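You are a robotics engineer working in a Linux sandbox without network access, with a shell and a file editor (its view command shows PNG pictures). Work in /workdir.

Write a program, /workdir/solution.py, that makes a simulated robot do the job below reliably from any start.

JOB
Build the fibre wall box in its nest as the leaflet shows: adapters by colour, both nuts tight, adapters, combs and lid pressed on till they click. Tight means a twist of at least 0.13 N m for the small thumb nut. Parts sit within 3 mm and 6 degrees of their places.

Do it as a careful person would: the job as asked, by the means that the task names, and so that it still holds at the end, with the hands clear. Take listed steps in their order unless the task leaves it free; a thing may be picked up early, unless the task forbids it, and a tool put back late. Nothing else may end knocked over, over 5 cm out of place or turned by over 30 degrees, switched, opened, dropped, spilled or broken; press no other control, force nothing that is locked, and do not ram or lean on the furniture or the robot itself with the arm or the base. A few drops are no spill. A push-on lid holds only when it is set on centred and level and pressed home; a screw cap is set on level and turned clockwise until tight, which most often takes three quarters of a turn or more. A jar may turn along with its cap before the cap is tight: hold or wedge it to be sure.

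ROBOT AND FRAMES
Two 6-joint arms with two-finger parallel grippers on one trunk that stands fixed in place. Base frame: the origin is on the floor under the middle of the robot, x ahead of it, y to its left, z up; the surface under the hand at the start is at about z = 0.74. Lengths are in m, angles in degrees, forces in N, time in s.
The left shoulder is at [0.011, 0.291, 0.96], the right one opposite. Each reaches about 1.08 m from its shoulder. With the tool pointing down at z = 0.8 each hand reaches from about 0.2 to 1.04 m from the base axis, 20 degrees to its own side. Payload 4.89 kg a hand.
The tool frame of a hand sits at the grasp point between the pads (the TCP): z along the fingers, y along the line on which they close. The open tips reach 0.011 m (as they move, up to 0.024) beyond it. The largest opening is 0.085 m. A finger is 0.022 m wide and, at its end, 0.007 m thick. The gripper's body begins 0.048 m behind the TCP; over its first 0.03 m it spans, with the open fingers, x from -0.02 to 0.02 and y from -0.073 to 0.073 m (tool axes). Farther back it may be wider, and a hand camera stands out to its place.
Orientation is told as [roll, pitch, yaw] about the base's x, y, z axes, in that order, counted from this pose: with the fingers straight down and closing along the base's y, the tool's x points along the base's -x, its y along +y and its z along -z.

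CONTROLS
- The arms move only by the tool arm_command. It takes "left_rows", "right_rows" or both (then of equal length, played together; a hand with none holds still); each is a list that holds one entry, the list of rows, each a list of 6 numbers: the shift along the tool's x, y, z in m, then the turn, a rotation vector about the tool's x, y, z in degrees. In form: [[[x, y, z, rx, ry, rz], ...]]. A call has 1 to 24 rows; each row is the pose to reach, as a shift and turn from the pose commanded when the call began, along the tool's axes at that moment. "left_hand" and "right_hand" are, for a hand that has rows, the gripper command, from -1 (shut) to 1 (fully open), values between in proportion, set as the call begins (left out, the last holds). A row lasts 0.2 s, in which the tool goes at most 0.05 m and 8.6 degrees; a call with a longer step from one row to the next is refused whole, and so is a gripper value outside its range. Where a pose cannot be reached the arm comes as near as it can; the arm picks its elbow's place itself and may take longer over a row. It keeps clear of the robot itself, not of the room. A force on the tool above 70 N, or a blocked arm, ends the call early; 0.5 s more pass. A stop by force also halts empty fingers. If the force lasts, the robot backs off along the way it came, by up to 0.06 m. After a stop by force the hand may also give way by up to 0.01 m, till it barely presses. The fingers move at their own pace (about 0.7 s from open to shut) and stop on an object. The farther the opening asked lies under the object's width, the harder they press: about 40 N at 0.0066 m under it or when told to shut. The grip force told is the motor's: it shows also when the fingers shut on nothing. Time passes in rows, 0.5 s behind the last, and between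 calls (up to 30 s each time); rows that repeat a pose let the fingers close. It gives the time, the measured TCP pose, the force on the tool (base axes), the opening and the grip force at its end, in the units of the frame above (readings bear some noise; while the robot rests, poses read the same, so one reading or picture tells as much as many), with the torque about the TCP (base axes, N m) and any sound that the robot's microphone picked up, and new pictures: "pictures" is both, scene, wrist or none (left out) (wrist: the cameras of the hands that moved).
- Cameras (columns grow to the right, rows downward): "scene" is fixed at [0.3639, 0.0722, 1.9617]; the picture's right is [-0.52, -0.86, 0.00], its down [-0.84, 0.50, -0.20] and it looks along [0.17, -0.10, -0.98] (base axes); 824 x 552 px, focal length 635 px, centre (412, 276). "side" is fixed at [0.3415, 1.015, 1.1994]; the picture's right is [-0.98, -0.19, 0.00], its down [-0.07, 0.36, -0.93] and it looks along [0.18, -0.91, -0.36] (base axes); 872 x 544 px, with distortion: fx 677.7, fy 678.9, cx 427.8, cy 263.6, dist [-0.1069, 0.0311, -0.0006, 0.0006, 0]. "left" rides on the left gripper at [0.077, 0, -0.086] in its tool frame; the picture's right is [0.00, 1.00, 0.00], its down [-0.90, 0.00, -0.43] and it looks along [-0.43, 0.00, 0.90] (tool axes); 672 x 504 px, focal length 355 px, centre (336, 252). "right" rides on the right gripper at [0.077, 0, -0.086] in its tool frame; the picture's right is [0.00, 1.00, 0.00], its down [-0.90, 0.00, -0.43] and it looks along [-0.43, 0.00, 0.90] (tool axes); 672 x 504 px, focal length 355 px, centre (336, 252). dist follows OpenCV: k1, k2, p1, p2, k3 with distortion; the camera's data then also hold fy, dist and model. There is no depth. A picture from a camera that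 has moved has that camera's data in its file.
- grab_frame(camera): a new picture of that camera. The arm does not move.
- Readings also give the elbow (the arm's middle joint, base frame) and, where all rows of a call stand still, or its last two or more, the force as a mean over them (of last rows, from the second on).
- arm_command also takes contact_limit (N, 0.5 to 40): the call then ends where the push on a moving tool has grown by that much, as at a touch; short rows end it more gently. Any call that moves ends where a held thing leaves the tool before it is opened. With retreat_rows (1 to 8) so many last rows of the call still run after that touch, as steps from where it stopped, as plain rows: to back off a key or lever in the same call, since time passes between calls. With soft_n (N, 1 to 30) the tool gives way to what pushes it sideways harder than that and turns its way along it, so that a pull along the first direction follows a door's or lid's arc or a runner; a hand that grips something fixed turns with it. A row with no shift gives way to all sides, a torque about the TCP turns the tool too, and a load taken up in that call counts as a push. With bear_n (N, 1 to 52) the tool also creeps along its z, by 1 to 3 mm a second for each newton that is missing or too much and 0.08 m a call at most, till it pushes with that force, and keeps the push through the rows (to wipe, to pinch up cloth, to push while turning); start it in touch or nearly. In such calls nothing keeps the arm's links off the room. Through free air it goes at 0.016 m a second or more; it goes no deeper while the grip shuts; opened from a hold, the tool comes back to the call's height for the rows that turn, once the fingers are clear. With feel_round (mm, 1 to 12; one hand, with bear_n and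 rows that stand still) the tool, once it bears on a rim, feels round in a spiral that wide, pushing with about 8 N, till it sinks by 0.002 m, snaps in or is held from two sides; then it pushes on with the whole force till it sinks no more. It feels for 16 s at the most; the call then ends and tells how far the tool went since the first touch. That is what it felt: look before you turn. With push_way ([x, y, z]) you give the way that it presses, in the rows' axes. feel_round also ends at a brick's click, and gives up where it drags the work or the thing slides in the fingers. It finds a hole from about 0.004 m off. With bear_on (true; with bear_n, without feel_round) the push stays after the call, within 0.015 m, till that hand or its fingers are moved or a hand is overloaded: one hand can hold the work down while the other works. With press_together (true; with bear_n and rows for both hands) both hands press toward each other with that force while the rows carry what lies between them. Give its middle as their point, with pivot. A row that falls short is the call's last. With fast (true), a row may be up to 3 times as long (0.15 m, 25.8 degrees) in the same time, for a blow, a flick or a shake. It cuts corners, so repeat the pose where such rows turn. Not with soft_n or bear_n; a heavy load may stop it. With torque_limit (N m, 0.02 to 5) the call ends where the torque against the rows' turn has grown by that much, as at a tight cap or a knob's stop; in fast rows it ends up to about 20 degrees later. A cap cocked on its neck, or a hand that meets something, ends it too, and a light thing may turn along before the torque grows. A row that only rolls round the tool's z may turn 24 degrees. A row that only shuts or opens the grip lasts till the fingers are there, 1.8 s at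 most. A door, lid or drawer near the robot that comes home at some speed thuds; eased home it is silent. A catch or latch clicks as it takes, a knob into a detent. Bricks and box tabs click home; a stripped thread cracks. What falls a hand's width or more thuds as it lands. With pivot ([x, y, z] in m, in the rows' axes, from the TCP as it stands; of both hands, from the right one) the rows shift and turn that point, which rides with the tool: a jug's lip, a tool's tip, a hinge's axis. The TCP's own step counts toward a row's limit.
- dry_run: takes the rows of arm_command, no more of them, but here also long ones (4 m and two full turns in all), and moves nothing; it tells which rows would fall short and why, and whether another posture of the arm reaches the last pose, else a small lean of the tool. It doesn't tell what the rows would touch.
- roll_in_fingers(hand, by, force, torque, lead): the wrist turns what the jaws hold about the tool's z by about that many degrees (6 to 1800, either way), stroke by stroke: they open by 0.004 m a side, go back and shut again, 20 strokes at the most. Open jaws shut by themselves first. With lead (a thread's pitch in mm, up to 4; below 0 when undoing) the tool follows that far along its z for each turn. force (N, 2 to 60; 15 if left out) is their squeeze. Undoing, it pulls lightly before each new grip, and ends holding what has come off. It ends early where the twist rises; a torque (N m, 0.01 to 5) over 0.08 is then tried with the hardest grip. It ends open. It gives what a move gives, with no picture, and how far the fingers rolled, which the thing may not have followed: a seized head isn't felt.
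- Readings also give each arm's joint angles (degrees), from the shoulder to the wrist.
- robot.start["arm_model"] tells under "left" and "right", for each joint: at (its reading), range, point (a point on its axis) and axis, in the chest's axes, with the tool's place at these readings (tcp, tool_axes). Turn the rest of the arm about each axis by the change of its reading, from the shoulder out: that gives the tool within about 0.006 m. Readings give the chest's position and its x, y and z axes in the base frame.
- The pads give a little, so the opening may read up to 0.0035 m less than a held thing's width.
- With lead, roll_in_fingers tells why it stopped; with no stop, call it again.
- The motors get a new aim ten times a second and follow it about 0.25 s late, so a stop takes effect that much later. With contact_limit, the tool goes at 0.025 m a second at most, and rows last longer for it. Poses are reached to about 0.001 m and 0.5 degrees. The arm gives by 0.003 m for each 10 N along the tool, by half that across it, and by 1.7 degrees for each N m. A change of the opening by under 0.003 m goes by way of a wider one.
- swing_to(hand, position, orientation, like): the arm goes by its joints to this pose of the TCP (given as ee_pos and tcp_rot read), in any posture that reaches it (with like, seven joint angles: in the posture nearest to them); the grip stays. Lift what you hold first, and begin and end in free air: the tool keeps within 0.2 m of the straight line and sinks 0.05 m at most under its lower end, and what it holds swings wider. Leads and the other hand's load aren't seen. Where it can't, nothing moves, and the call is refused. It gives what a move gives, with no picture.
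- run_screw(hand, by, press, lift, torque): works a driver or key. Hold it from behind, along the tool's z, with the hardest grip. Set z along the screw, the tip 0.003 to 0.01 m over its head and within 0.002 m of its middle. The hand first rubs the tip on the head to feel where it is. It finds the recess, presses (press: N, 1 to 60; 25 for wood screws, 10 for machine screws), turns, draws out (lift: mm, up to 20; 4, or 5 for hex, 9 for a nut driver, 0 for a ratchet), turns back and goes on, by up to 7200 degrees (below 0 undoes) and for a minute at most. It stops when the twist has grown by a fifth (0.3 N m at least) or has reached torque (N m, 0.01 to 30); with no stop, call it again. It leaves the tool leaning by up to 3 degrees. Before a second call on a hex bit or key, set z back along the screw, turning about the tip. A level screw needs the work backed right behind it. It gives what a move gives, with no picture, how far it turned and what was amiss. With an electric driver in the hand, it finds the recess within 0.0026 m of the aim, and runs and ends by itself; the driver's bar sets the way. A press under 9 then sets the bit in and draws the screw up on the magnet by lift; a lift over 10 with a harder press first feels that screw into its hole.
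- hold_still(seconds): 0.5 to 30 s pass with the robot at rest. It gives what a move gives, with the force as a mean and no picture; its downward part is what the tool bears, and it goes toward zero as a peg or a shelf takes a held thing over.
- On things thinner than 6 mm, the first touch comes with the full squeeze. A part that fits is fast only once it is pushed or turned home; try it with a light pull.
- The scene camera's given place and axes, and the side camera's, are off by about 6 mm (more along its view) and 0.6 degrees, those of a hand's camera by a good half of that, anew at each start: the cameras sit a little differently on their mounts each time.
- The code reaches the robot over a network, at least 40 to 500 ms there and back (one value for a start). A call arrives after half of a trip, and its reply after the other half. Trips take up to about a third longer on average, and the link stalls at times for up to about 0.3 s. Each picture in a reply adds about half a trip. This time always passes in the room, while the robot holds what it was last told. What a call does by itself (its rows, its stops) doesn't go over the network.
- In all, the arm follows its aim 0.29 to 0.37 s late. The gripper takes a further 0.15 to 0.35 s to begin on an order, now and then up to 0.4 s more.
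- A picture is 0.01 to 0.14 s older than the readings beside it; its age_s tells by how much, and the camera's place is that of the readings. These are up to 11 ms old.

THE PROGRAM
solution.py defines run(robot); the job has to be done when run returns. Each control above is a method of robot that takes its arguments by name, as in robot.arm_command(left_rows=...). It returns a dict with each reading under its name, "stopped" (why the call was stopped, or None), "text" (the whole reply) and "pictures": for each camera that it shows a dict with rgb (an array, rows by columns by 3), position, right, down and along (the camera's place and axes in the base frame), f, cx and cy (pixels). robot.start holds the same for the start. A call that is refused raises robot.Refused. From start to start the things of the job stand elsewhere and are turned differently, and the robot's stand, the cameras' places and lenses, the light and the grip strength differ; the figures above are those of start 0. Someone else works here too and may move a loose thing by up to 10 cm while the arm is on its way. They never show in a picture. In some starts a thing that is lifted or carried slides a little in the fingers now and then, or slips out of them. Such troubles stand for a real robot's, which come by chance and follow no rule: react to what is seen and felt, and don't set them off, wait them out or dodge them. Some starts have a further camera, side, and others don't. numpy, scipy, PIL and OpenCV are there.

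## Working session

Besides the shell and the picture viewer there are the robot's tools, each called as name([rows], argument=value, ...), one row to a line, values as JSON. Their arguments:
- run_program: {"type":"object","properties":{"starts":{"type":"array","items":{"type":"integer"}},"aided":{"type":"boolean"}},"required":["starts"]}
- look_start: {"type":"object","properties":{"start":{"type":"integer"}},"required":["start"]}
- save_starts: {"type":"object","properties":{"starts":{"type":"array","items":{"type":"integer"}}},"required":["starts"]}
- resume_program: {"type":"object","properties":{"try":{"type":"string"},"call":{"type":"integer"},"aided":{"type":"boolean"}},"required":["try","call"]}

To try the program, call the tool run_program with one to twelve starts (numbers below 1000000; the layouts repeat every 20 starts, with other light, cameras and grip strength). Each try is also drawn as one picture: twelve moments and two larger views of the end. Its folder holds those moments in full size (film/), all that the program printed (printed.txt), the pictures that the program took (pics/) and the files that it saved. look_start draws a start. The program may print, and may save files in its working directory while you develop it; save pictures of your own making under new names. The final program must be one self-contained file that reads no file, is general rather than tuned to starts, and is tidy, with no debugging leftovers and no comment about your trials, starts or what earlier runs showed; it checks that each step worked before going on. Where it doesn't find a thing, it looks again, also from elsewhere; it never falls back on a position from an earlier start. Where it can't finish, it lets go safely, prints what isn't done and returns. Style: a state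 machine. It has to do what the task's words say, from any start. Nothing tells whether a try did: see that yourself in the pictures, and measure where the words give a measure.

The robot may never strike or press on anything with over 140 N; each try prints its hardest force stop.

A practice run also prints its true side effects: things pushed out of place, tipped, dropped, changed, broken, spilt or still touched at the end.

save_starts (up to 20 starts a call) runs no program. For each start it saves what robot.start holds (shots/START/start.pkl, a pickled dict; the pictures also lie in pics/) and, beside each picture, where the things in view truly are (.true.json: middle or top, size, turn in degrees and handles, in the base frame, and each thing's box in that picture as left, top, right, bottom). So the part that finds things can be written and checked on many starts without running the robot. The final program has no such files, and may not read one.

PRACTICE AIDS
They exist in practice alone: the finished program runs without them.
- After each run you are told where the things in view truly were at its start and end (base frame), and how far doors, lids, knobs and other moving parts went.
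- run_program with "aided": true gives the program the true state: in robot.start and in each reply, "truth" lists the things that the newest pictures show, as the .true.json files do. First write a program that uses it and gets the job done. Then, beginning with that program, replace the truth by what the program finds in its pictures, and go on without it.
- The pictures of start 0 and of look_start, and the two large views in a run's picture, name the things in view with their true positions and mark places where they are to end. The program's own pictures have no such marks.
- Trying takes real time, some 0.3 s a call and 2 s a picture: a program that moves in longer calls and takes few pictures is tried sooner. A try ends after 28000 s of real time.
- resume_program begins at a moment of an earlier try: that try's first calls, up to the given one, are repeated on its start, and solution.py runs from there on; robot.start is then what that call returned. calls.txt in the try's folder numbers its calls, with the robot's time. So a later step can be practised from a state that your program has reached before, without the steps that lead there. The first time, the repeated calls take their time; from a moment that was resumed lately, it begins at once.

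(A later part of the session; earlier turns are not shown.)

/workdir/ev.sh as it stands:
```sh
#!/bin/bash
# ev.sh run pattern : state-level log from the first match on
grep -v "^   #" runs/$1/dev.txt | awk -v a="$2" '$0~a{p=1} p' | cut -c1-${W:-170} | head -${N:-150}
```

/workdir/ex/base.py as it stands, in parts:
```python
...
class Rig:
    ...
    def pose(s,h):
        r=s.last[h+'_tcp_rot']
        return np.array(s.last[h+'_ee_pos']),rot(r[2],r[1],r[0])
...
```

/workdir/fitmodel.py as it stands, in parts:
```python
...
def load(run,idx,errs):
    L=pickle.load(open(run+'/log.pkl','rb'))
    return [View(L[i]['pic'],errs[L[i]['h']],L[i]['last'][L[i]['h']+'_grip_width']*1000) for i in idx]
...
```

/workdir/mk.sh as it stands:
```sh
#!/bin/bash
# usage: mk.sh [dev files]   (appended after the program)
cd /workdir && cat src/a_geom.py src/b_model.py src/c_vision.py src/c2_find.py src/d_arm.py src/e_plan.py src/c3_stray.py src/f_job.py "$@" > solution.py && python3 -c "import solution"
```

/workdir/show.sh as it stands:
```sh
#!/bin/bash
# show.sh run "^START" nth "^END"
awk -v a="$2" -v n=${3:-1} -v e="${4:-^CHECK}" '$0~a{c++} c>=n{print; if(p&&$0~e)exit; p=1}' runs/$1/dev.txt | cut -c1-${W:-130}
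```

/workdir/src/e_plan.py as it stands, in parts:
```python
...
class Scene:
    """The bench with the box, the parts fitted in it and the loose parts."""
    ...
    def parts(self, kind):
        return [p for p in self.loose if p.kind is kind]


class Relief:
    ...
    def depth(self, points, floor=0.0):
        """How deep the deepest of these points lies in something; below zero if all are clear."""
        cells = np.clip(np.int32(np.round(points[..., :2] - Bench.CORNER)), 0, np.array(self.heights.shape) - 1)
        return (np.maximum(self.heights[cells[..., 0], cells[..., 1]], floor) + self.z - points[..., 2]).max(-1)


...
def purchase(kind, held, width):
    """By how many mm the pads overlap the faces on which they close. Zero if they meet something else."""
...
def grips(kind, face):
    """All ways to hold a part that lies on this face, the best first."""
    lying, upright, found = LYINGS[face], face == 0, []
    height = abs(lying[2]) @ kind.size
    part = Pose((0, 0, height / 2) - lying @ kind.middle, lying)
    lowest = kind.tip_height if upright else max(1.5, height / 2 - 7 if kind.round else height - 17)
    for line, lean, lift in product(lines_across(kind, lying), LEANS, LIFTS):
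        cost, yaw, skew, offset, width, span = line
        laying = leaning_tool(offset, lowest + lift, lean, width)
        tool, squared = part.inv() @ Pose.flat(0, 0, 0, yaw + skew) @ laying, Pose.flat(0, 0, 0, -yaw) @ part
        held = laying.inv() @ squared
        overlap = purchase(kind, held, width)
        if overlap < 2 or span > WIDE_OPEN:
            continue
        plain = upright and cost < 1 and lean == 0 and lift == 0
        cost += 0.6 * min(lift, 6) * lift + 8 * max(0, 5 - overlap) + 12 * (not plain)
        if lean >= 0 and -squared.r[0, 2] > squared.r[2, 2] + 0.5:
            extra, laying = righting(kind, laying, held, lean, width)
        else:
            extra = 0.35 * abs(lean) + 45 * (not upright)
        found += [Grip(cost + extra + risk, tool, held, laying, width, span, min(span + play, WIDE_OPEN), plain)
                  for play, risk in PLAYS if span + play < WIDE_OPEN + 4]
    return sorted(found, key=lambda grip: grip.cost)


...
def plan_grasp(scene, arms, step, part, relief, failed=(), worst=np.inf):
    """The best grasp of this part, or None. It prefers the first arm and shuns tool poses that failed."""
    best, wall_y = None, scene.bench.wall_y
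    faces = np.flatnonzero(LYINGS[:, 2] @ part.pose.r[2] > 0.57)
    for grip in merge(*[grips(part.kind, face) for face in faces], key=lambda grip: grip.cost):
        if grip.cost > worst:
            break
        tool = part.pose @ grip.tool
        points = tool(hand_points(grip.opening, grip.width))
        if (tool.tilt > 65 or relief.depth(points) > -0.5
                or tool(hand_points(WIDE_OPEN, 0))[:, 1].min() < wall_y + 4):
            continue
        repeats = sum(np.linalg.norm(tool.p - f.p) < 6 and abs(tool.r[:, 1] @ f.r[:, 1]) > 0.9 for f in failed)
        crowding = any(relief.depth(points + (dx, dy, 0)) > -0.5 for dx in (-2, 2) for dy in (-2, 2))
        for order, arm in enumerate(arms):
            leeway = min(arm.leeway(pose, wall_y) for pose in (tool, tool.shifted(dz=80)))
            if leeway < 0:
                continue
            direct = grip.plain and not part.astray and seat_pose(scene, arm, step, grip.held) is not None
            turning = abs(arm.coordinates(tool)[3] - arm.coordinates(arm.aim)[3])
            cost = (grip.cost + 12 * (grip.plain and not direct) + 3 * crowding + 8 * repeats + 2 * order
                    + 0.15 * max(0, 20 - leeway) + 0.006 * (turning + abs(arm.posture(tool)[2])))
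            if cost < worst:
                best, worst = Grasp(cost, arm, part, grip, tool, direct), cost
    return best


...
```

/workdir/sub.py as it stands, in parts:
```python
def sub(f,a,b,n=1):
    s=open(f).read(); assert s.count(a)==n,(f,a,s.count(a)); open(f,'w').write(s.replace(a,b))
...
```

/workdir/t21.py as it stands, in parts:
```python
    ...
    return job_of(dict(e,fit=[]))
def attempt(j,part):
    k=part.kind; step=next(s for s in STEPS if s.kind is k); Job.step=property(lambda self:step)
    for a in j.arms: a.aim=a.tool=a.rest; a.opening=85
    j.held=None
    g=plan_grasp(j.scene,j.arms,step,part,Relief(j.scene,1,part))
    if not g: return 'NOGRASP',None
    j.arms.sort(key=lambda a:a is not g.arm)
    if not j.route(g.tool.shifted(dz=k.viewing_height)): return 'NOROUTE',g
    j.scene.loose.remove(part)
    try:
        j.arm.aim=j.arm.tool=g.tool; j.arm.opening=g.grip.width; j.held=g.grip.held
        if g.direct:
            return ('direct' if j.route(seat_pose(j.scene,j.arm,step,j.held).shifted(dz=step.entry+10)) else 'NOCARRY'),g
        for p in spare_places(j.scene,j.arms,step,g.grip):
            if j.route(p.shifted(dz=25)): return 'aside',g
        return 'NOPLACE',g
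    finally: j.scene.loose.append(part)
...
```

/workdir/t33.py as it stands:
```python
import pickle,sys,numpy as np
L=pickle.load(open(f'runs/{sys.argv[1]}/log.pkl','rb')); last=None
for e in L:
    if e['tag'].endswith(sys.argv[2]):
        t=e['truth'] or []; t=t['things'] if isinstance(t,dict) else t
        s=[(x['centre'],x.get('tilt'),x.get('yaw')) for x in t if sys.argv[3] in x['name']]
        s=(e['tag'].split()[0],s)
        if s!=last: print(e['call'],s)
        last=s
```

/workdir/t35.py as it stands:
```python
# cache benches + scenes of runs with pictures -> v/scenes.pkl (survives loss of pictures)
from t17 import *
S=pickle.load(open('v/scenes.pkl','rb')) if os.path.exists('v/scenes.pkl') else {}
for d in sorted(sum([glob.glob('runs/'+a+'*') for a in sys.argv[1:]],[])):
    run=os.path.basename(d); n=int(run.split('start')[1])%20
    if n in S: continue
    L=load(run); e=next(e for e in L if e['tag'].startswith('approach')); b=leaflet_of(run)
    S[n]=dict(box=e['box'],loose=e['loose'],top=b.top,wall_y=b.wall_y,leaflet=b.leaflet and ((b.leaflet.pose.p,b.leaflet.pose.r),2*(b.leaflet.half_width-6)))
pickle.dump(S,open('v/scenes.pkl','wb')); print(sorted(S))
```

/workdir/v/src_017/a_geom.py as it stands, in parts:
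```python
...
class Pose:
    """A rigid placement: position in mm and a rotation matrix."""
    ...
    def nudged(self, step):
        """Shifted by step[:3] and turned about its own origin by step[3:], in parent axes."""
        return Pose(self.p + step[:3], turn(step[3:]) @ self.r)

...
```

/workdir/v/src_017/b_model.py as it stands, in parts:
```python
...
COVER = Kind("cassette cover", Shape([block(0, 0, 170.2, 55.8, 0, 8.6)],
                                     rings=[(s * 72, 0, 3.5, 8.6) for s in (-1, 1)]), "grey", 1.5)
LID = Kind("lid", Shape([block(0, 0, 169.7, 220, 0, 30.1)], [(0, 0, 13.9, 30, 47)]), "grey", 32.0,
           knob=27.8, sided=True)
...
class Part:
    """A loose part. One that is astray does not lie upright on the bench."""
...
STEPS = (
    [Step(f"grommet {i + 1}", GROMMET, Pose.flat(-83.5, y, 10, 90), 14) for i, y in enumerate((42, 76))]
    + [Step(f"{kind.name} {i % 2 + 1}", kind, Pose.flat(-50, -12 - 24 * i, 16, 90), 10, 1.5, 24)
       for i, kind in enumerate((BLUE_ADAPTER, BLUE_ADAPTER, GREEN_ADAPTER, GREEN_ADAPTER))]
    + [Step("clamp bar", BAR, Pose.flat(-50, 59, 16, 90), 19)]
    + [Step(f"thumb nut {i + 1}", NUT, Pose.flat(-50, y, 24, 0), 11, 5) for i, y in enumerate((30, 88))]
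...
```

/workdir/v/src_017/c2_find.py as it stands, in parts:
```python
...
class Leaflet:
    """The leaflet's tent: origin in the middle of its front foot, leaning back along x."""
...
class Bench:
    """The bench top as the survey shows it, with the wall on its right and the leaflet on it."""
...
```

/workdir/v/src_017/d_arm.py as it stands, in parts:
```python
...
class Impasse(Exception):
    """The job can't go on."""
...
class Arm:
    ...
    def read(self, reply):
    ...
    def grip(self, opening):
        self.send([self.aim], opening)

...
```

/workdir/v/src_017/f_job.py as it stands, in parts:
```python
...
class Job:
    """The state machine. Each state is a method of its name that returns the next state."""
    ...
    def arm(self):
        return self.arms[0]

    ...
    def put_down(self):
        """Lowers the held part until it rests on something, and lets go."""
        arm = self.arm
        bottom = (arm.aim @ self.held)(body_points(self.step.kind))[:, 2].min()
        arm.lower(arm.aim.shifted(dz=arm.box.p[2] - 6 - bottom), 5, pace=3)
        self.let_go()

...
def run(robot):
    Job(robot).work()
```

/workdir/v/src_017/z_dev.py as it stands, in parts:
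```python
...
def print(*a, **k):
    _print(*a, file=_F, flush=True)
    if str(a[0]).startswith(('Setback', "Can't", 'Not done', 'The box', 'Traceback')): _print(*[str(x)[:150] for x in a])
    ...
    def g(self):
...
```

```bash
cd /workdir; python3 - <<'E'
from sub import *
sub('src/e_plan.py','if overlap < 2 or span','if overlap < 1 or span')
s=open('t21.py').read()
a=s.index("runs=[");b=s.index("def attempt")
s=s[:a]+'''SC=pickle.load(open('v/scenes.pkl','rb')); runs=[f'L{n:02}' for n in sorted(SC)]
def job_for(run):
    e=SC[int(run[1:])]; b=Bench.__new__(Bench); b.top,b.wall_y=e['top'],e['wall_y']; b.leaflet=e['leaflet'] and Leaflet(Pose(*e['leaflet'][0]),e['leaflet'][1])
    j=Job(R); j.scene=Scene(Pose(*e['box']),b); j.scene.loose=[Part(KN[n],Pose(*p)) for n,p in e['loose']]
    for a in j.arms: a.box=j.scene.box; a.aim=a.tool=a.rest
    return j
'''+s[b:]
open('t21.py','w').write(s)
E
sed -n '/__main__/,$p' t21.py; cat > t36.py <<'E'
from t21 import *
rng=np.random.default_rng(0)
j=job_for('L18'); j.scene.fitted=list(STEPS[:15]); j.scene.loose=[p for p in j.scene.loose if p.kind in (COVER,LID)]
p=j.scene.parts(COVER)[0]; p0=p.pose
for i in range(8):
    p.pose=p0.nudged(np.r_[rng.normal(0,2,2),0,0,0,rng.normal(0,1)]); r,g=attempt(j,p)
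    print(r,p.pose.p,g and (g.arm.name,round(g.cost),g.grip.tool.p,round(g.grip.tool.tilt),round(purchase(COVER,g.grip.held,g.grip.width),1),g.grip.opening))
E
python3 t36.py
```

```text
if __name__=='__main__':
    rng=np.random.default_rng(int(sys.argv[1])); from collections import Counter; C=Counter()
    for run in runs[int(sys.argv[1])%4::4]:
        j=job_for(run); sc=j.scene; allp=list(sc.loose)
        for it in range(int(sys.argv[2])):
            part=allp[rng.integers(len(allp))]; k=part.kind; old=part.pose
            first=next(i for i,s in enumerate(STEPS) if s.kind is k); sc.fitted=list(STEPS[:first])
            sc.loose=[p for p in allp if any(s.kind is p.kind for s in STEPS[first:])]
            rel=Relief(sc,8,part)
            for _ in range(50):
                a=rng.uniform(0,2*np.pi); d=rng.uniform(40,100); pose=Pose.flat(*(old.p+(d*np.cos(a),d*np.sin(a),0)),old.yaw+rng.uniform(-25,25)); pts=pose(body_points(k))
                if rel.depth(pts)<0.1 and sc.bench.holds(np.vstack([pts+(x,y,0) for x in(-12,12) for y in(-12,12)])).all(): break
            else: continue
            part.pose=pose; t=time.time(); r,g=attempt(j,part); C[r]+=1
            if r.isupper() or g.grip.span>g.grip.width or g.tool.tilt>31:
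                print(run[-2:],k.name,r,pose.p[:2],'yaw %.0f'%wrap(pose.yaw,180),'wallgap %.0f'%(pts[:,1].min()-sc.bench.wall_y),'r %.0f'%min(np.hypot(*(pose.p-a.foot)[:2]) for a in j.arms),g and (g.arm.name,round(g.cost),'tilt',round(g.tool.tilt),'w',round(g.grip.width),round(g.grip.span)),'%.0fs'%(time.time()-t),flush=True)
            part.pose=old
    print(C)
aside [930.  -7. 740.] ('right', 82, array([-5.,  0., 29.]), 40, np.float64(1.3), np.float64(60.80000000000002))
aside [930.  -8. 740.] ('right', 80, array([-5.,  0., 29.]), 40, np.float64(1.3), np.float64(60.80000000000002))
aside [933.  -5. 740.] ('right', 77, array([-5.,  0., 29.]), 40, np.float64(1.3), np.float64(64.80000000000001))
aside [927.  -8. 740.] ('right', 93, array([39., -0., 28.]), 50, np.float64(1.1), np.float64(60.80000000000002))
NOGRASP [925.  -7. 740.] None
aside [929.  -8. 740.] ('right', 87, array([24., -0., 28.]), 50, np.float64(1.4), np.float64(60.80000000000002))
aside [931.  -5. 740.] ('right', 80, array([-5.,  0., 29.]), 40, np.float64(1.3), np.float64(60.80000000000002))
aside [933.  -8. 740.] ('right', 77, array([-5.,  0., 29.]), 40, np.float64(1.3), np.float64(64.80000000000001))
```

```bash
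cd /workdir; cat > ex/cover.py <<'E'


# dev: only the cover's pick-up
STEPS = STEPS[15:16]
def carry(self):
    self.put_down(); raise Impasse('cover in hand')
Job.carry = carry
ATTEMPTS_PER_STEP = 20
E
./mk.sh src/z_dev.py ex/cover.py
```

```text
(no output)
```

run_program(starts=[118,138,158,178,198,218,238,258])

```text
start 118: the program ran to its end; ended at 142 s after 62 calls; force stops 0; side effects: none; picture: runs/019_start118/film.png
truly, at the start (base frame, m): cable grommet middle [0.645, -0.043, 0.747], turned -72.0 degrees; cable grommet middle [0.871, -0.292, 0.747], turned -68.0 degrees; fibre spool middle [0.946, -0.205, 0.747], turned 30.0 degrees; fibre spool middle [0.603, -0.449, 0.747], turned -175.0 degrees; splitter module middle [0.811, -0.368, 0.746], turned -33.0 degrees; cable clamp bar middle [0.697, 0.452, 0.744], turned -56.0 degrees; white splice cassette middle [1.028, -0.315, 0.744], turned 25.0 degrees; cassette cover middle [0.933, -0.006, 0.744], turned -92.0 degrees; blue adapter middle [0.835, -0.184, 0.745], turned 149.0 degrees; blue adapter middle [0.783, -0.164, 0.745], turned -18.0 degrees; green adapter middle [0.68, -0.419, 0.745], turned 3.0 degrees; green adapter middle [0.767, -0.237, 0.745], turned -78.0 degrees; small thumb nut middle [0.641, 0.189, 0.746], turned 67.0 degrees; small thumb nut middle [0.664, 0.338, 0.746], turned 55.0 degrees; splice comb middle [0.709, -0.311, 0.745], turned -121.0 degrees; splice comb middle [0.531, -0.324, 0.745], turned 11.0 degrees
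truly, at the end (base frame, m): cable grommet middle [0.645, -0.043, 0.747], turned -72.0 degrees; cable grommet middle [0.871, -0.292, 0.747], turned -68.0 degrees; fibre spool middle [0.946, -0.205, 0.747], turned 30.0 degrees; fibre spool middle [0.603, -0.449, 0.747], turned -175.0 degrees; splitter module middle [0.811, -0.368, 0.746], turned -33.0 degrees; cable clamp bar middle [0.697, 0.452, 0.744], turned -56.0 degrees; white splice cassette middle [1.028, -0.315, 0.744], turned 25.0 degrees; cassette cover middle [0.638, -0.164, 0.744], turned -92.0 degrees; blue adapter middle [0.835, -0.184, 0.745], turned 149.0 degrees; blue adapter middle [0.783, -0.164, 0.745], turned -18.0 degrees; green adapter middle [0.68, -0.419, 0.745], turned 3.0 degrees; green adapter middle [0.767, -0.237, 0.745], turned -78.0 degrees; small thumb nut middle [0.641, 0.189, 0.746], turned 67.0 degrees; small thumb nut middle [0.664, 0.338, 0.746], turned 55.0 degrees; splice comb middle [0.709, -0.311, 0.745], turned -121.0 degrees; splice comb middle [0.531, -0.324, 0.745], turned 11.0 degrees
Can't go on: cover in hand
Not done: cassette cover

start 138: the program ran to its end; ended at 136 s after 62 calls; force stops 0; side effects: none; picture: runs/019_start138/film.png
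truly, at the start (base frame, m): cable grommet middle [0.645, -0.043, 0.747], turned -72.0 degrees; cable grommet middle [0.872, -0.292, 0.747], turned -68.0 degrees; fibre spool middle [0.946, -0.205, 0.747], turned 30.0 degrees; fibre spool middle [0.603, -0.449, 0.747], turned -175.0 degrees; splitter module middle [0.811, -0.368, 0.746], turned -33.0 degrees; cable clamp bar middle [0.697, 0.453, 0.744], turned -56.0 degrees; white splice cassette middle [1.028, -0.315, 0.744], turned 25.0 degrees; cassette cover middle [0.933, -0.006, 0.744], turned -92.0 degrees; blue adapter middle [0.835, -0.184, 0.745], turned 149.0 degrees; blue adapter middle [0.783, -0.164, 0.745], turned -18.0 degrees; green adapter middle [0.68, -0.418, 0.745], turned 3.0 degrees; green adapter middle [0.767, -0.237, 0.745], turned -78.0 degrees; small thumb nut middle [0.641, 0.189, 0.746], turned 67.0 degrees; small thumb nut middle [0.664, 0.338, 0.746], turned 55.0 degrees; splice comb middle [0.71, -0.311, 0.745], turned -121.0 degrees; splice comb middle [0.531, -0.324, 0.745], turned 11.0 degrees
truly, at the end (base frame, m): cable grommet middle [0.645, -0.043, 0.747], turned -72.0 degrees; cable grommet middle [0.872, -0.292, 0.747], turned -68.0 degrees; fibre spool middle [0.946, -0.205, 0.747], turned 30.0 degrees; fibre spool middle [0.603, -0.449, 0.747], turned -175.0 degrees; splitter module middle [0.811, -0.368, 0.746], turned -33.0 degrees; cable clamp bar middle [0.697, 0.453, 0.744], turned -56.0 degrees; white splice cassette middle [1.028, -0.315, 0.744], turned 25.0 degrees; cassette cover middle [0.638, -0.165, 0.744], turned -47.0 degrees; blue adapter middle [0.835, -0.184, 0.745], turned 149.0 degrees; blue adapter middle [0.783, -0.164, 0.745], turned -18.0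 degrees; green adapter middle [0.68, -0.418, 0.745], turned 3.0 degrees; green adapter middle [0.767, -0.237, 0.745], turned -78.0 degrees; small thumb nut middle [0.641, 0.189, 0.746], turned 67.0 degrees; small thumb nut middle [0.664, 0.338, 0.746], turned 55.0 degrees; splice comb middle [0.71, -0.311, 0.745], turned -121.0 degrees; splice comb middle [0.531, -0.324, 0.745], turned 11.0 degrees
Can't go on: cover in hand
Not done: cassette cover

start 158: the program ran to its end; ended at 151 s after 63 calls; force stops 0; side effects: none; picture: runs/019_start158/film.png
truly, at the start (base frame, m): cable grommet middle [0.645, -0.043, 0.747], turned -72.0 degrees; cable grommet middle [0.872, -0.292, 0.747], turned -68.0 degrees; fibre spool middle [0.946, -0.205, 0.747], turned 30.0 degrees; fibre spool middle [0.603, -0.449, 0.747], turned -175.0 degrees; splitter module middle [0.811, -0.368, 0.746], turned -33.0 degrees; cable clamp bar middle [0.697, 0.453, 0.744], turned -56.0 degrees; white splice cassette middle [1.028, -0.315, 0.744], turned 25.0 degrees; cassette cover middle [0.933, -0.006, 0.744], turned -92.0 degrees; blue adapter middle [0.835, -0.184, 0.745], turned 149.0 degrees; blue adapter middle [0.783, -0.164, 0.745], turned -18.0 degrees; green adapter middle [0.68, -0.418, 0.745], turned 3.0 degrees; green adapter middle [0.767, -0.237, 0.745], turned -78.0 degrees; small thumb nut middle [0.641, 0.189, 0.746], turned 67.0 degrees; small thumb nut middle [0.664, 0.338, 0.746], turned 55.0 degrees; splice comb middle [0.71, -0.311, 0.745], turned -121.0 degrees; splice comb middle [0.531, -0.324, 0.745], turned 11.0 degrees
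truly, at the end (base frame, m): cable grommet middle [0.645, -0.043, 0.747], turned -72.0 degrees; cable grommet middle [0.872, -0.292, 0.747], turned -68.0 degrees; fibre spool middle [0.946, -0.205, 0.747], turned 30.0 degrees; fibre spool middle [0.603, -0.449, 0.747], turned -175.0 degrees; splitter module middle [0.811, -0.368, 0.746], turned -33.0 degrees; cable clamp bar middle [0.697, 0.453, 0.744], turned -56.0 degrees; white splice cassette middle [1.028, -0.315, 0.744], turned 25.0 degrees; cassette cover middle [0.637, -0.166, 0.744], turned -48.0 degrees; blue adapter middle [0.835, -0.184, 0.745], turned 149.0 degrees; blue adapter middle [0.783, -0.164, 0.745], turned -18.0 degrees; green adapter middle [0.68, -0.418, 0.745], turned 3.0 degrees; green adapter middle [0.767, -0.237, 0.745], turned -78.0 degrees; small thumb nut middle [0.641, 0.189, 0.746], turned 67.0 degrees; small thumb nut middle [0.664, 0.338, 0.746], turned 55.0 degrees; splice comb middle [0.71, -0.311, 0.745], turned -121.0 degrees; splice comb middle [0.531, -0.324, 0.745], turned 11.0 degrees
Can't go on: cover in hand
Not done: cassette cover

start 178: the program ran to its end; ended at 139 s after 62 calls; force stops 0; side effects: none; picture: runs/019_start178/film.png
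truly, at the start (base frame, m): cable grommet middle [0.645, -0.043, 0.747], turned -72.0 degrees; cable grommet middle [0.872, -0.292, 0.747], turned -68.0 degrees; fibre spool middle [0.946, -0.205, 0.747], turned 30.0 degrees; fibre spool middle [0.603, -0.449, 0.747], turned -175.0 degrees; splitter module middle [0.811, -0.368, 0.746], turned -33.0 degrees; cable clamp bar middle [0.697, 0.453, 0.744], turned -56.0 degrees; white splice cassette middle [1.028, -0.315, 0.744], turned 25.0 degrees; cassette cover middle [0.933, -0.006, 0.744], turned -92.0 degrees; blue adapter middle [0.835, -0.184, 0.745], turned 149.0 degrees; blue adapter middle [0.783, -0.164, 0.745], turned -18.0 degrees; green adapter middle [0.68, -0.418, 0.745], turned 3.0 degrees; green adapter middle [0.767, -0.237, 0.745], turned -78.0 degrees; small thumb nut middle [0.641, 0.189, 0.746], turned 67.0 degrees; small thumb nut middle [0.664, 0.338, 0.746], turned 55.0 degrees; splice comb middle [0.71, -0.311, 0.745], turned -121.0 degrees; splice comb middle [0.531, -0.324, 0.745], turned 11.0 degrees
truly, at the end (base frame, m): cable grommet middle [0.645, -0.043, 0.747], turned -72.0 degrees; cable grommet middle [0.872, -0.292, 0.747], turned -68.0 degrees; fibre spool middle [0.946, -0.205, 0.747], turned 30.0 degrees; fibre spool middle [0.603, -0.449, 0.747], turned -175.0 degrees; splitter module middle [0.811, -0.368, 0.746], turned -33.0 degrees; cable clamp bar middle [0.697, 0.453, 0.744], turned -56.0 degrees; white splice cassette middle [1.028, -0.315, 0.744], turned 25.0 degrees; cassette cover middle [0.636, -0.165, 0.744], turned -47.0 degrees; blue adapter middle [0.835, -0.184, 0.745], turned 149.0 degrees; blue adapter middle [0.783, -0.164, 0.745], turned -18.0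 degrees; green adapter middle [0.68, -0.418, 0.745], turned 3.0 degrees; green adapter middle [0.767, -0.237, 0.745], turned -78.0 degrees; small thumb nut middle [0.641, 0.189, 0.746], turned 67.0 degrees; small thumb nut middle [0.664, 0.338, 0.746], turned 55.0 degrees; splice comb middle [0.71, -0.311, 0.745], turned -121.0 degrees; splice comb middle [0.531, -0.324, 0.745], turned 11.0 degrees
Can't go on: cover in hand
Not done: cassette cover

start 198: the program ran to its end; ended at 155 s after 62 calls; force stops 0; side effects: none; picture: runs/019_start198/film.png
truly, at the start (base frame, m): cable grommet middle [0.645, -0.043, 0.747], turned -72.0 degrees; cable grommet middle [0.872, -0.292, 0.747], turned -68.0 degrees; fibre spool middle [0.946, -0.205, 0.747], turned 30.0 degrees; fibre spool middle [0.603, -0.449, 0.747], turned -175.0 degrees; splitter module middle [0.811, -0.368, 0.746], turned -33.0 degrees; cable clamp bar middle [0.697, 0.453, 0.744], turned -56.0 degrees; white splice cassette middle [1.028, -0.315, 0.744], turned 25.0 degrees; cassette cover middle [0.933, -0.006, 0.744], turned -92.0 degrees; blue adapter middle [0.835, -0.184, 0.745], turned 149.0 degrees; blue adapter middle [0.783, -0.164, 0.745], turned -18.0 degrees; green adapter middle [0.68, -0.418, 0.745], turned 3.0 degrees; green adapter middle [0.767, -0.237, 0.745], turned -78.0 degrees; small thumb nut middle [0.641, 0.189, 0.746], turned 67.0 degrees; small thumb nut middle [0.664, 0.338, 0.746], turned 55.0 degrees; splice comb middle [0.71, -0.311, 0.745], turned -121.0 degrees; splice comb middle [0.531, -0.324, 0.745], turned 11.0 degrees
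truly, at the end (base frame, m): cable grommet middle [0.645, -0.043, 0.747], turned -72.0 degrees; cable grommet middle [0.872, -0.292, 0.747], turned -68.0 degrees; fibre spool middle [0.946, -0.205, 0.747], turned 30.0 degrees; fibre spool middle [0.603, -0.449, 0.747], turned -175.0 degrees; splitter module middle [0.811, -0.368, 0.746], turned -33.0 degrees; cable clamp bar middle [0.697, 0.453, 0.744], turned -56.0 degrees; white splice cassette middle [1.028, -0.315, 0.744], turned 25.0 degrees; cassette cover middle [0.643, -0.166, 0.744], turned -93.0 degrees; blue adapter middle [0.835, -0.184, 0.745], turned 149.0 degrees; blue adapter middle [0.783, -0.164, 0.745], turned -18.0 degrees; green adapter middle [0.68, -0.418, 0.745], turned 3.0 degrees; green adapter middle [0.767, -0.237, 0.745], turned -78.0 degrees; small thumb nut middle [0.641, 0.189, 0.746], turned 67.0 degrees; small thumb nut middle [0.664, 0.338, 0.746], turned 55.0 degrees; splice comb middle [0.71, -0.311, 0.745], turned -121.0 degrees; splice comb middle [0.531, -0.324, 0.745], turned 11.0 degrees
Can't go on: cover in hand
Not done: cassette cover

start 218: the program ran to its end; ended at 256 s after 109 calls; force stops 0; side effects: none; picture: runs/019_start218/film.png
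truly, at the start (base frame, m): cable grommet middle [0.645, -0.043, 0.747], turned -72.0 degrees; cable grommet middle [0.872, -0.292, 0.747], turned -68.0 degrees; fibre spool middle [0.946, -0.205, 0.747], turned 30.0 degrees; fibre spool middle [0.603, -0.449, 0.747], turned -175.0 degrees; splitter module middle [0.811, -0.368, 0.746], turned -33.0 degrees; cable clamp bar middle [0.697, 0.453, 0.744], turned -56.0 degrees; white splice cassette middle [1.028, -0.315, 0.744], turned 25.0 degrees; cassette cover middle [0.933, -0.006, 0.744], turned -92.0 degrees; blue adapter middle [0.835, -0.184, 0.745], turned 149.0 degrees; blue adapter middle [0.783, -0.164, 0.745], turned -18.0 degrees; green adapter middle [0.68, -0.418, 0.745], turned 3.0 degrees; green adapter middle [0.767, -0.237, 0.745], turned -78.0 degrees; small thumb nut middle [0.641, 0.189, 0.746], turned 67.0 degrees; small thumb nut middle [0.664, 0.338, 0.746], turned 55.0 degrees; splice comb middle [0.71, -0.311, 0.745], turned -121.0 degrees; splice comb middle [0.531, -0.324, 0.745], turned 11.0 degrees
truly, at the end (base frame, m): cable grommet middle [0.645, -0.043, 0.747], turned -72.0 degrees; cable grommet middle [0.872, -0.292, 0.747], turned -68.0 degrees; fibre spool middle [0.946, -0.205, 0.747], turned 30.0 degrees; fibre spool middle [0.603, -0.449, 0.747], turned -175.0 degrees; splitter module middle [0.811, -0.368, 0.746], turned -33.0 degrees; cable clamp bar middle [0.697, 0.453, 0.744], turned -56.0 degrees; white splice cassette middle [1.028, -0.315, 0.744], turned 25.0 degrees; cassette cover middle [0.636, -0.166, 0.744], turned -47.0 degrees; blue adapter middle [0.835, -0.184, 0.745], turned 149.0 degrees; blue adapter middle [0.783, -0.164, 0.745], turned -18.0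 degrees; green adapter middle [0.68, -0.418, 0.745], turned 3.0 degrees; green adapter middle [0.767, -0.237, 0.745], turned -78.0 degrees; small thumb nut middle [0.641, 0.189, 0.746], turned 67.0 degrees; small thumb nut middle [0.664, 0.338, 0.746], turned 55.0 degrees; splice comb middle [0.71, -0.311, 0.745], turned -121.0 degrees; splice comb middle [0.531, -0.324, 0.745], turned 11.0 degrees
Setback in APPROACH: no way to take hold of the cassette cover where it seems to lie
Setback in APPROACH: no way to take hold of the cassette cover where it seems to lie
Setback in APPROACH: no way to take hold of the cassette cover where it seems to lie
Can't go on: cover in hand
Not done: cassette cover

start 238: the program ran to its end; ended at 136 s after 62 calls; force stops 0; side effects: none; picture: runs/019_start238/film.png
truly, at the start (base frame, m): cable grommet middle [0.645, -0.043, 0.747], turned -72.0 degrees; cable grommet middle [0.872, -0.292, 0.747], turned -68.0 degrees; fibre spool middle [0.946, -0.205, 0.747], turned 30.0 degrees; fibre spool middle [0.603, -0.449, 0.747], turned -175.0 degrees; splitter module middle [0.811, -0.368, 0.746], turned -33.0 degrees; cable clamp bar middle [0.697, 0.453, 0.744], turned -56.0 degrees; white splice cassette middle [1.028, -0.315, 0.744], turned 25.0 degrees; cassette cover middle [0.933, -0.006, 0.744], turned -92.0 degrees; blue adapter middle [0.835, -0.184, 0.745], turned 149.0 degrees; blue adapter middle [0.783, -0.164, 0.745], turned -18.0 degrees; green adapter middle [0.68, -0.418, 0.745], turned 3.0 degrees; green adapter middle [0.767, -0.237, 0.745], turned -78.0 degrees; small thumb nut middle [0.641, 0.189, 0.746], turned 67.0 degrees; small thumb nut middle [0.664, 0.338, 0.746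], turned 55.0 degrees; splice comb middle [0.71, -0.311, 0.745], turned -121.0 degrees; splice comb middle [0.531, -0.324, 0.745], turned 11.0 degrees
truly, at the end (base frame, m): cable grommet middle [0.645, -0.043, 0.747], turned -72.0 degrees; cable grommet middle [0.872, -0.292, 0.747], turned -68.0 degrees; fibre spool middle [0.946, -0.205, 0.747], turned 30.0 degrees; fibre spool middle [0.603, -0.449, 0.747], turned -175.0 degrees; splitter module middle [0.811, -0.368, 0.746], turned -33.0 degrees; cable clamp bar middle [0.697, 0.453, 0.744], turned -56.0 degrees; white splice cassette middle [1.028, -0.315, 0.744], turned 25.0 degrees; cassette cover middle [0.638, -0.165, 0.744], turned -47.0 degrees; blue adapter middle [0.835, -0.184, 0.745], turned 149.0 degrees; blue adapter middle [0.783, -0.164, 0.745], turned -18.0 degrees; green adapter middle [0.68, -0.418, 0.745], turned 3.0 degrees; green adapter middle [0.767, -0.237, 0.745], turned -78.0 degrees; small thumb nut middle [0.641, 0.189, 0.746], turned 67.0 degrees; small thumb nut middle [0.664, 0.338, 0.746], turned 55.0 degrees; splice comb middle [0.71, -0.311, 0.745], turned -121.0 degrees; splice comb middle [0.531, -0.324, 0.745], turned 11.0 degrees
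Can't go on: cover in hand
Not done: cassette cover

start 258: the program ran to its end; ended at 145 s after 62 calls; force stops 0; side effects: none; picture: runs/019_start258/film.png
truly, at the start (base frame, m): cable grommet middle [0.645, -0.043, 0.747], turned -72.0 degrees; cable grommet middle [0.872, -0.292, 0.747], turned -68.0 degrees; fibre spool middle [0.946, -0.205, 0.747], turned 30.0 degrees; fibre spool middle [0.603, -0.449, 0.747], turned -175.0 degrees; splitter module middle [0.811, -0.368, 0.746], turned -33.0 degrees; cable clamp bar middle [0.697, 0.453, 0.744], turned -56.0 degrees; white splice cassette middle [1.028, -0.315, 0.744], turned 25.0 degrees; cassette cover middle [0.933, -0.006, 0.744], turned -92.0 degrees; blue adapter middle [0.835, -0.184, 0.745], turned 149.0 degrees; blue adapter middle [0.783, -0.164, 0.745], turned -18.0 degrees; green adapter middle [0.68, -0.418, 0.745], turned 3.0 degrees; green adapter middle [0.767, -0.237, 0.745], turned -78.0 degrees; small thumb nut middle [0.641, 0.189, 0.746], turned 67.0 degrees; small thumb nut middle [0.664, 0.338, 0.746], turned 55.0 degrees; splice comb middle [0.71, -0.311, 0.745], turned -121.0 degrees; splice comb middle [0.531, -0.324, 0.745], turned 11.0 degrees
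truly, at the end (base frame, m): cable grommet middle [0.645, -0.043, 0.747], turned -72.0 degrees; cable grommet middle [0.872, -0.292, 0.747], turned -68.0 degrees; fibre spool middle [0.946, -0.205, 0.747], turned 30.0 degrees; fibre spool middle [0.603, -0.449, 0.747], turned -175.0 degrees; splitter module middle [0.811, -0.368, 0.746], turned -33.0 degrees; cable clamp bar middle [0.697, 0.453, 0.744], turned -56.0 degrees; white splice cassette middle [1.028, -0.315, 0.744], turned 25.0 degrees; cassette cover middle [0.635, -0.164, 0.744], turned -48.0 degrees; blue adapter middle [0.835, -0.184, 0.745], turned 149.0 degrees; blue adapter middle [0.783, -0.164, 0.745], turned -18.0 degrees; green adapter middle [0.68, -0.418, 0.745], turned 3.0 degrees; green adapter middle [0.767, -0.237, 0.745], turned -78.0 degrees; small thumb nut middle [0.641, 0.189, 0.746], turned 67.0 degrees; small thumb nut middle [0.664, 0.338, 0.746], turned 55.0 degrees; splice comb middle [0.71, -0.311, 0.745], turned -121.0 degrees; splice comb middle [0.531, -0.324, 0.745], turned 11.0 degrees
Can't go on: cover in hand
Not done: cassette cover
```

```bash
cd /workdir; N=40 ./ev.sh 019_start218 "^SURVEY" | cut -c1-230; grep -h boxes runs/01[789]*/dev.txt | python3 -c "
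import sys,re
for l in sys.stdin:
    z=[float(m.split(',')[2]) for m in re.findall(r'\(array\(\[(.*?)\]\)',l)]; print(round(z[0]-z[1],1),end=' ')
"
```

```text
SURVEY cassette cover
  boxes [(array([796.3,  -4.8, 740.1]), 0.23, array([ 1.4, -1.3, -3.2,  0.2,  0.4,  0.3])), (array([797.1,  -4.4, 739.7]), 0.14, array([-1.6,  3.1,  1.8, -0. , -0.2, -0.3
APPROACH cassette cover
Setback in APPROACH: no way to take hold of the cassette cover where it seems to lie
RECOVER cassette cover
APPROACH cassette cover
SEARCH cassette cover
     hunt fit [932.2  -6.  744.4] up 1.00 yaw -92 s0.95 m0.80
     hunt fit [932.3  -6.1 744. ] up 1.00 yaw 88 s0.94 m0.81
HUNT cassette cover (np.False_, 0) [931.   -7.  739.7 931.   -7.  739.7]
APPROACH cassette cover
Setback in APPROACH: no way to take hold of the cassette cover where it seems to lie
RECOVER cassette cover
APPROACH cassette cover
SEARCH cassette cover
APPROACH cassette cover
Setback in APPROACH: no way to take hold of the cassette cover where it seems to lie
RECOVER cassette cover
APPROACH cassette cover
SEARCH cassette cover
     hunt fit [932.8  -5.5 744.4] up 1.00 yaw -92 s0.96 m0.81
     hunt fit [933.   -5.5 743.8] up 1.00 yaw -92 s0.98 m0.82
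HUNT cassette cover (np.False_, 0) [933.   -5.6 739.7 933.   -5.6 739.7]
APPROACH cassette cover
  plan right [932.1  -6.6 740.1] 87.8 76.4 False  grip [-4.7  0.  28.7] 180 40 lay 40 w 55.8 55.8 64.8 tool tilt 40
GRASP cassette cover
  held [-14.9   0.   25. ] 40.0 180.0
SET_ASIDE cassette cover
APPROACH cassette cover
  plan right [ 636.9 -165.3  739.7] 132.8 0.4 True  grip [ 0.   0.  21.3] 180 0 lay 0 w 55.8 55.8 69.8 tool tilt 0
GRASP cassette cover
  held [ 0.1 -0.  21.5] 0.0 180.0
Can't go on: cover in hand
LEAVE cassette cover
Not done: cassette cover
cpu 20.50126556
-0.4 -0.2 0.2 0.3 -0.1 -0.5 -0.2 0.2 -0.4 0.1 0.4 0.1 0.5 0.3 -0.2 -0.4 -0.1 0.0 -0.2 -0.5 -0.1 -0.3 -0.7 -0.4 0.3 -0.3 0.2 -0.5 0.3 0.4 -0.5 -0.2 
```

```bash
cd /workdir; python3 - <<'E'
from sub import *
sub('src/e_plan.py','tool.tilt > 65 or relief.depth(points) > -0.5','tool.tilt > 65 or relief.depth(points) > 0.5')
E
./mk.sh; N=32 ./ev.sh 018_start96 "^FORCED drop spool 2" | grep -v "^APPROACH\|^RECOVER"; python3 t33.py 018_start96 "spool 2" spool | cut -c1-150; echo; N=16 ./ev.sh 018_start93 "^APPROACH thumb nut 2"; python3 t33.py 018_start93 "thumb nut 2" nut | cut -c1-150
```

```text
FORCED drop spool 2
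Setback in CARRY: forced drop
SEARCH spool 2
     hunt fit [806.8 -48.  771.8] up -0.00 yaw 101 s0.62 m0.70
     hunt fit [806.8 -48.  770.6] up 0.01 yaw 101 s0.64 m0.73
HUNT spool None [ 853.  -189.6  781.8  782.7  -27.6  800.3]
SEARCH spool 2
SEARCH spool 2
     hunt fit [809.2 -54.8 775.2] up -0.00 yaw 108 s0.59 m0.17
     hunt fit [805.4 -46.2 768. ] up 0.02 yaw 101 s0.84 m0.16
HUNT spool None [ 923.3 -351.7  763.3  853.  -189.6  781.8]
SEARCH spool 2
SEARCH spool 2
     hunt fit [806.7 -48.  771.8] up 0.00 yaw 101 s0.70 m0.44
     hunt fit [806.8 -48.  770.7] up 0.01 yaw 101 s0.66 m0.45
HUNT spool (np.True_, 90) [ 746.7 -104.4  739.9  746.8  195.6  739.9]
  plan right [805.8 -42.3 771.8] 100.7 43.4 False astray grip [17.3  0.   7.3] 0 68 lay 60 w 43.9 43.9 57.9 tool tilt 22
GRASP spool 2
  held [-0.3  0.  18.8] 68.0 -0.0
SET_ASIDE spool 2
SEARCH spool 2
     hunt fit [ 805.5 -134.6  746.7] up 1.00 yaw 61 s0.94 m0.94
     hunt fit [ 805.5 -134.6  746.6] up 1.00 yaw -151 s0.93 m0.99
HUNT spool (np.False_, 0) [ 806.1 -134.4  751.1  806.1 -134.4  751.1]
314 ('approach', [([0.784, 0.117, 0.757], 0, 76.0), ([0.923, -0.351, 0.747], 0, -108.0)])
318 ('grasp', [([0.784, 0.117, 0.757], 0, 76.0), ([0.923, -0.352, 0.747], 0, -108.0)])
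325 ('search', [([0.784, 0.117, 0.757], 0, 76.0), ([0.807, -0.048, 0.771], 90, 11.0)])
382 ('approach', [([0.784, 0.117, 0.757], 0, 76.0), ([0.807, -0.048, 0.771], 90, 11.0)])
386 ('grasp', [([0.784, 0.117, 0.757], 0, 75.0), ([0.807, -0.048, 0.771], 90, 11.0)])
394 ('search', [([0.784, 0.117, 0.757], 0, 75.0), ([0.805, -0.134, 0.747], 0, 116.0)])
403 ('approach', [([0.784, 0.117, 0.757], 0, 75.0), ([0.805, -0.134, 0.747], 0, 116.0)])
407 ('grasp', [([0.784, 0.117, 0.757], 0, 75.0), ([0.805, -0.134, 0.747], 0, 116.0)])
409 ('carry', [([0.784, 0.117, 0.757], 0, 75.0), ([0.783, -0.027, 0.807], 0, -154.0)])
418 ('check', [([0.784, 0.118, 0.757], 0, 76.0), ([0.784, -0.026, 0.757], 0, -154.0)])

APPROACH thumb nut 2
  plan left [662.1 359.1 739.9] -0.0 0.0 True  grip [ 0.   0.  27.7] 0 0 lay 0 w 17.4 17.4 31.4 tool tilt 0
GRASP thumb nut 2
  held [-0.4  0.  27.8] 0.0 -0.0
CARRY thumb nut 2
     slid False
INSERT thumb nut 2
Setback in INSERT: thumb nut 2 does not go into its seat
RECOVER thumb nut 2
SET_ASIDE thumb nut 2
APPROACH thumb nut 2
SEARCH thumb nut 2
     hunt fit [607.2 122.4 748.6] up 0.00 yaw 0 s0.92 m0.83
     hunt fit [607.3 122.4 748.8] up -0.01 yaw 0 s0.91 m0.86
HUNT thumb nut (np.True_, 90) [607.4 124.2 739.7 607.4 124.2 739.7]
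APPROACH thumb nut 2
227 ('approach', [([0.662, 0.36, 0.749], 90, 97.0), ([0.697, 0.075, 0.77], 0, 156.0)])
231 ('grasp', [([0.663, 0.359, 0.749], 89, 81.0), ([0.697, 0.075, 0.77], 0, 156.0)])
233 ('carry', [([0.697, 0.133, 0.794], 89, 82.0), ([0.697, 0.075, 0.77], 0, 156.0)])
266 ('search', [([0.608, 0.124, 0.749], 90, 90.0), ([0.697, 0.075, 0.77], 0, 156.0)])
275 ('approach', [([0.608, 0.124, 0.749], 90, 90.0), ([0.697, 0.075, 0.77], 0, 156.0)])
279 ('grasp', [([0.608, 0.123, 0.749], 90, 90.0), ([0.697, 0.075, 0.77], 0, 156.0)])
285 ('search', [([0.607, 0.125, 0.746], 0, 98.0), ([0.697, 0.075, 0.77], 0, 156.0)])
294 ('approach', [([0.607, 0.125, 0.746], 0, 98.0), ([0.697, 0.075, 0.77], 0, 156.0)])
298 ('grasp', [([0.607, 0.125, 0.746], 0, 98.0), ([0.697, 0.075, 0.77], 0, 156.0)])
300 ('carry', [([0.697, 0.132, 0.792], 1, 98.0), ([0.697, 0.075, 0.77], 0, 156.0)])
344 ('check', [([0.697, 0.133, 0.77], 0, 77.0), ([0.697, 0.075, 0.77], 0, 156.0)])
```

```bash
cd /workdir; N=30 ./ev.sh 018_start94 "^FORCED drop cassette" | grep -v "^APPROACH\|^RECOVER"; W=140 ./show.sh 018_start94 "^INSERT cassette cover" 1 "^RECOVER" | head -24; python3 t33.py 018_start94 "cassette cover" cassette | cut -c1-150; grep FORCED runs/018_start94/dev.txt
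```

```text
FORCED drop cassette
Setback in CARRY: forced drop
SEARCH cassette
     hunt fit [789.   10.1 768.8] up 1.00 yaw 77 s0.58 m0.33
     hunt fit [789.2  11.3 786. ] up 0.98 yaw 77 s0.95 m0.58
HUNT cassette (np.True_, 12) [ 804.6 -114.4  780.   783.6   44.8  799.2]
  plan right [789.1  10.5 781.7] 76.6 13.8 False astray grip [ 0.   0.  21.2] 0 0 lay 0 w 56.0 56.0 70.0 tool tilt 12
GRASP cassette
  held [ 0.   0.  21.2] 0.0 -0.0
SET_ASIDE cassette
SEARCH cassette
     hunt fit [ 786.5 -153.7  744.1] up 1.00 yaw -13 s0.82 m0.97
     hunt fit [ 786.5 -153.7  744.1] up 1.00 yaw -13 s0.82 m0.96
HUNT cassette (np.False_, 0) [ 787.1 -153.8  738.8  787.1 -153.8  738.8]
  plan right [ 786.6 -153.6  739.9] 166.5 0.1 True  grip [ 0.   0.  21.2] 180 0 lay 0 w 56.0 56.0 70.0 tool tilt 0
GRASP cassette
  held [ 0.6  0.  20.9] 0.0 180.0
CARRY cassette
     slid False
INSERT cassette
RELEASE cassette
CHECK cassette
     fit check d[-0.8  0.3  0. ] a0.1 s1.00
  plan right [ 551.9 -215.6  739.9] -2.5 0.1 True  grip [ 0.   0.  27.4] 0 0 lay 0 w 23.7 23.7 37.7 tool tilt 0
INSERT cassette cover
   #677 t1603 r n1 p[782.7  44.1 816.6] d[-0.1  0.3 21.1] a0.4 F[ 0.6 -0.2 -0.1] T0.02 w56.1 g21   
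   #678 t1606 r n14 p[783.4  43.1 800.2] d[ 0.6 -0.7  4.7] a0.2 F[-0.3  0.4  1.2] T-0.03 w56.1 g21   stopped in row 13 (right hand): the for
   #679 t1608 r n4 p[783.6  43.4 816. ] d[ 0.8 -0.4 20.5] a0.3 F[-0.4  0.3 -0.1] T0.01 w56.1 g21   
   #680 t1609 r n1 p[783.6  44.7 815.3] d[ 0.8  0.9 19.8] a0.2 F[ 0.2 -0.3  0.4] T0.02 w56.1 g21   
   #681 t1612 r n13 p[783.7  43.4 800.3] d[ 0.9 -0.4  4.8] a0.4 F[-2.7  0.9  1. ] T-0.03 w56.1 g21   stopped in row 11 (right hand): the for
   #682 t1613 r n4 p[783.6  43.8 816.2] d[ 0.8 -0.  20.7] a0.5 F[ 0.2  0.  -0.3] T0.01 w56.1 g21   
   #683 t1614 r n1 p[782.4  42.4 814.9] d[-0.4 -1.4 19.4] a0.2 F[-0.1 -0.4 -0.3] T0.01 w56.1 g21   
   #684 t1617 r n13 p[782.1  43.8 800.3] d[-0.7 -0.   4.8] a0.2 F[-2.3 -1.9  9.7] T-0.04 w56.1 g21   stopped in row 13 (right hand): the for
   #685 t1619 r n4 p[782.2  44.  815.1] d[-0.6  0.2 19.6] a0.2 F[-0.2 -1.   0.5] T0.00 w56.1 g22   
   #686 t1620 r n1 p[782.9  43.2 816.1] d[ 0.1 -0.6 20.6] a0.2 F[ 0.6  0.1 -0.9] T0.01 w56.1 g21   
   #687 t1623 r n14 p[783.8  43.1 800.2] d[ 1.  -0.7  4.7] a0.3 F[-1.4  0.3  1. ] T-0.01 w56.1 g22   stopped in row 12 (right hand): the for
   #688 t1624 r n4 p[784.2  43.1 815.6] d[ 1.4 -0.7 20.1] a0.3 F[ 0.2  0.8 -0.1] T0.00 w56.1 g22   
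   #689 t1625 r n1 p[782.8  44.4 815.4] d[-0.   0.6 19.9] a0.3 F[-0.3 -1.1 -0.1] T0.00 w56.1 g22   
   #690 t1628 r n13 p[782.1  44.5 800.2] d[-0.7  0.7  4.7] a0.4 F[-0.3 -1.8  0.6] T-0.02 w56.1 g22   stopped in row 12 (right hand): the for
   #691 t1630 r n4 p[782.8  45.3 815.1] d[-0.   1.5 19.6] a0.4 F[-0.9  0.7 -0.7] T-0.01 w56.1 g21   
   #692 t1631 r n1 p[783.9  43.8 815.2] d[ 1.1 -0.  19.7] a0.3 F[ 0.9 -0.5 -0.9] T-0.03 w56.1 g22   
   #693 t1634 r n13 p[783.6  43.2 800.1] d[ 0.8 -0.6  4.6] a0.3 F[ 0.1 -0.1  0.5] T0.00 w56.1 g21   stopped in row 12 (right hand): the forc
   #694 t1635 r n4 p[782.5  43.  814.6] d[-0.3 -0.8 19.1] a0.3 F[ 0.5 -0.4 -0.6] T0.02 w56.1 g21   
   #695 t1636 r n1 p[781.8  44.1 815.4] d[-1.   0.3 19.9] a0.3 F[-0.7  0.6  0.1] T0.03 w56.1 g21   
   #696 t1640 r n13 p[782.2  44.2 800.4] d[-0.6  0.4  4.9] a0.4 F[-2.  -1.5  9.6] T0.01 w56.1 g22   stopped in row 13 (right hand): the forc
   #697 t1641 r n4 p[782.7  43.6 814.5] d[-0.1 -0.2 19. ] a0.4 F[-0.1 -0.1 -0.3] T0.01 w56.1 g22   
   #698 t1642 r n1 p[782.6  45.2 816.7] d[-0.2  1.4 21.2] a0.3 F[-0.1  0.5 -0.2] T-0.01 w56.1 g22   
   #699 t1645 r n14 p[783.5  45.1 800.3] d[0.7 1.3 4.8] a0.4 F[ 1.1 -0.6  0.9] T0.04 w56.1 g21   stopped in row 12 (right hand): the force o
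660 ('approach', [([0.784, 0.045, 0.769], 0, -90.0), ([0.912, -0.005, 0.744], 0, 81.0)])
664 ('grasp', [([0.784, 0.045, 0.769], 0, -90.0), ([0.911, -0.004, 0.745], 0, 81.0)])
670 ('approach', [([0.784, 0.045, 0.769], 0, -90.0), ([0.828, -0.154, 0.744], 0, -9.0)])
674 ('grasp', [([0.784, 0.045, 0.769], 0, -90.0), ([0.828, -0.154, 0.745], 0, -9.0)])
676 ('carry', [([0.784, 0.045, 0.769], 0, -90.0), ([0.783, 0.045, 0.798], 0, 90.0)])
709 ('search', [([0.783, 0.045, 0.769], 0, -90.0), ([0.587, 0.047, 0.744], 0, 90.0)])
718 ('approach', [([0.783, 0.045, 0.769], 0, -90.0), ([0.587, 0.047, 0.744], 0, 90.0)])
722 ('grasp', [([0.783, 0.045, 0.769], 0, -90.0), ([0.588, 0.047, 0.745], 0, 90.0)])
724 ('carry', [([0.783, 0.045, 0.769], 0, -90.0), ([0.781, 0.043, 0.805], 0, 90.0)])
729 ('check', [([0.783, 0.045, 0.769], 0, -90.0), ([0.783, 0.046, 0.778], 0, 90.0)])
FORCED drop blue adapter 1
FORCED drop blue adapter 2
FORCED drop thumb nut 2
FORCED drop cassette
```

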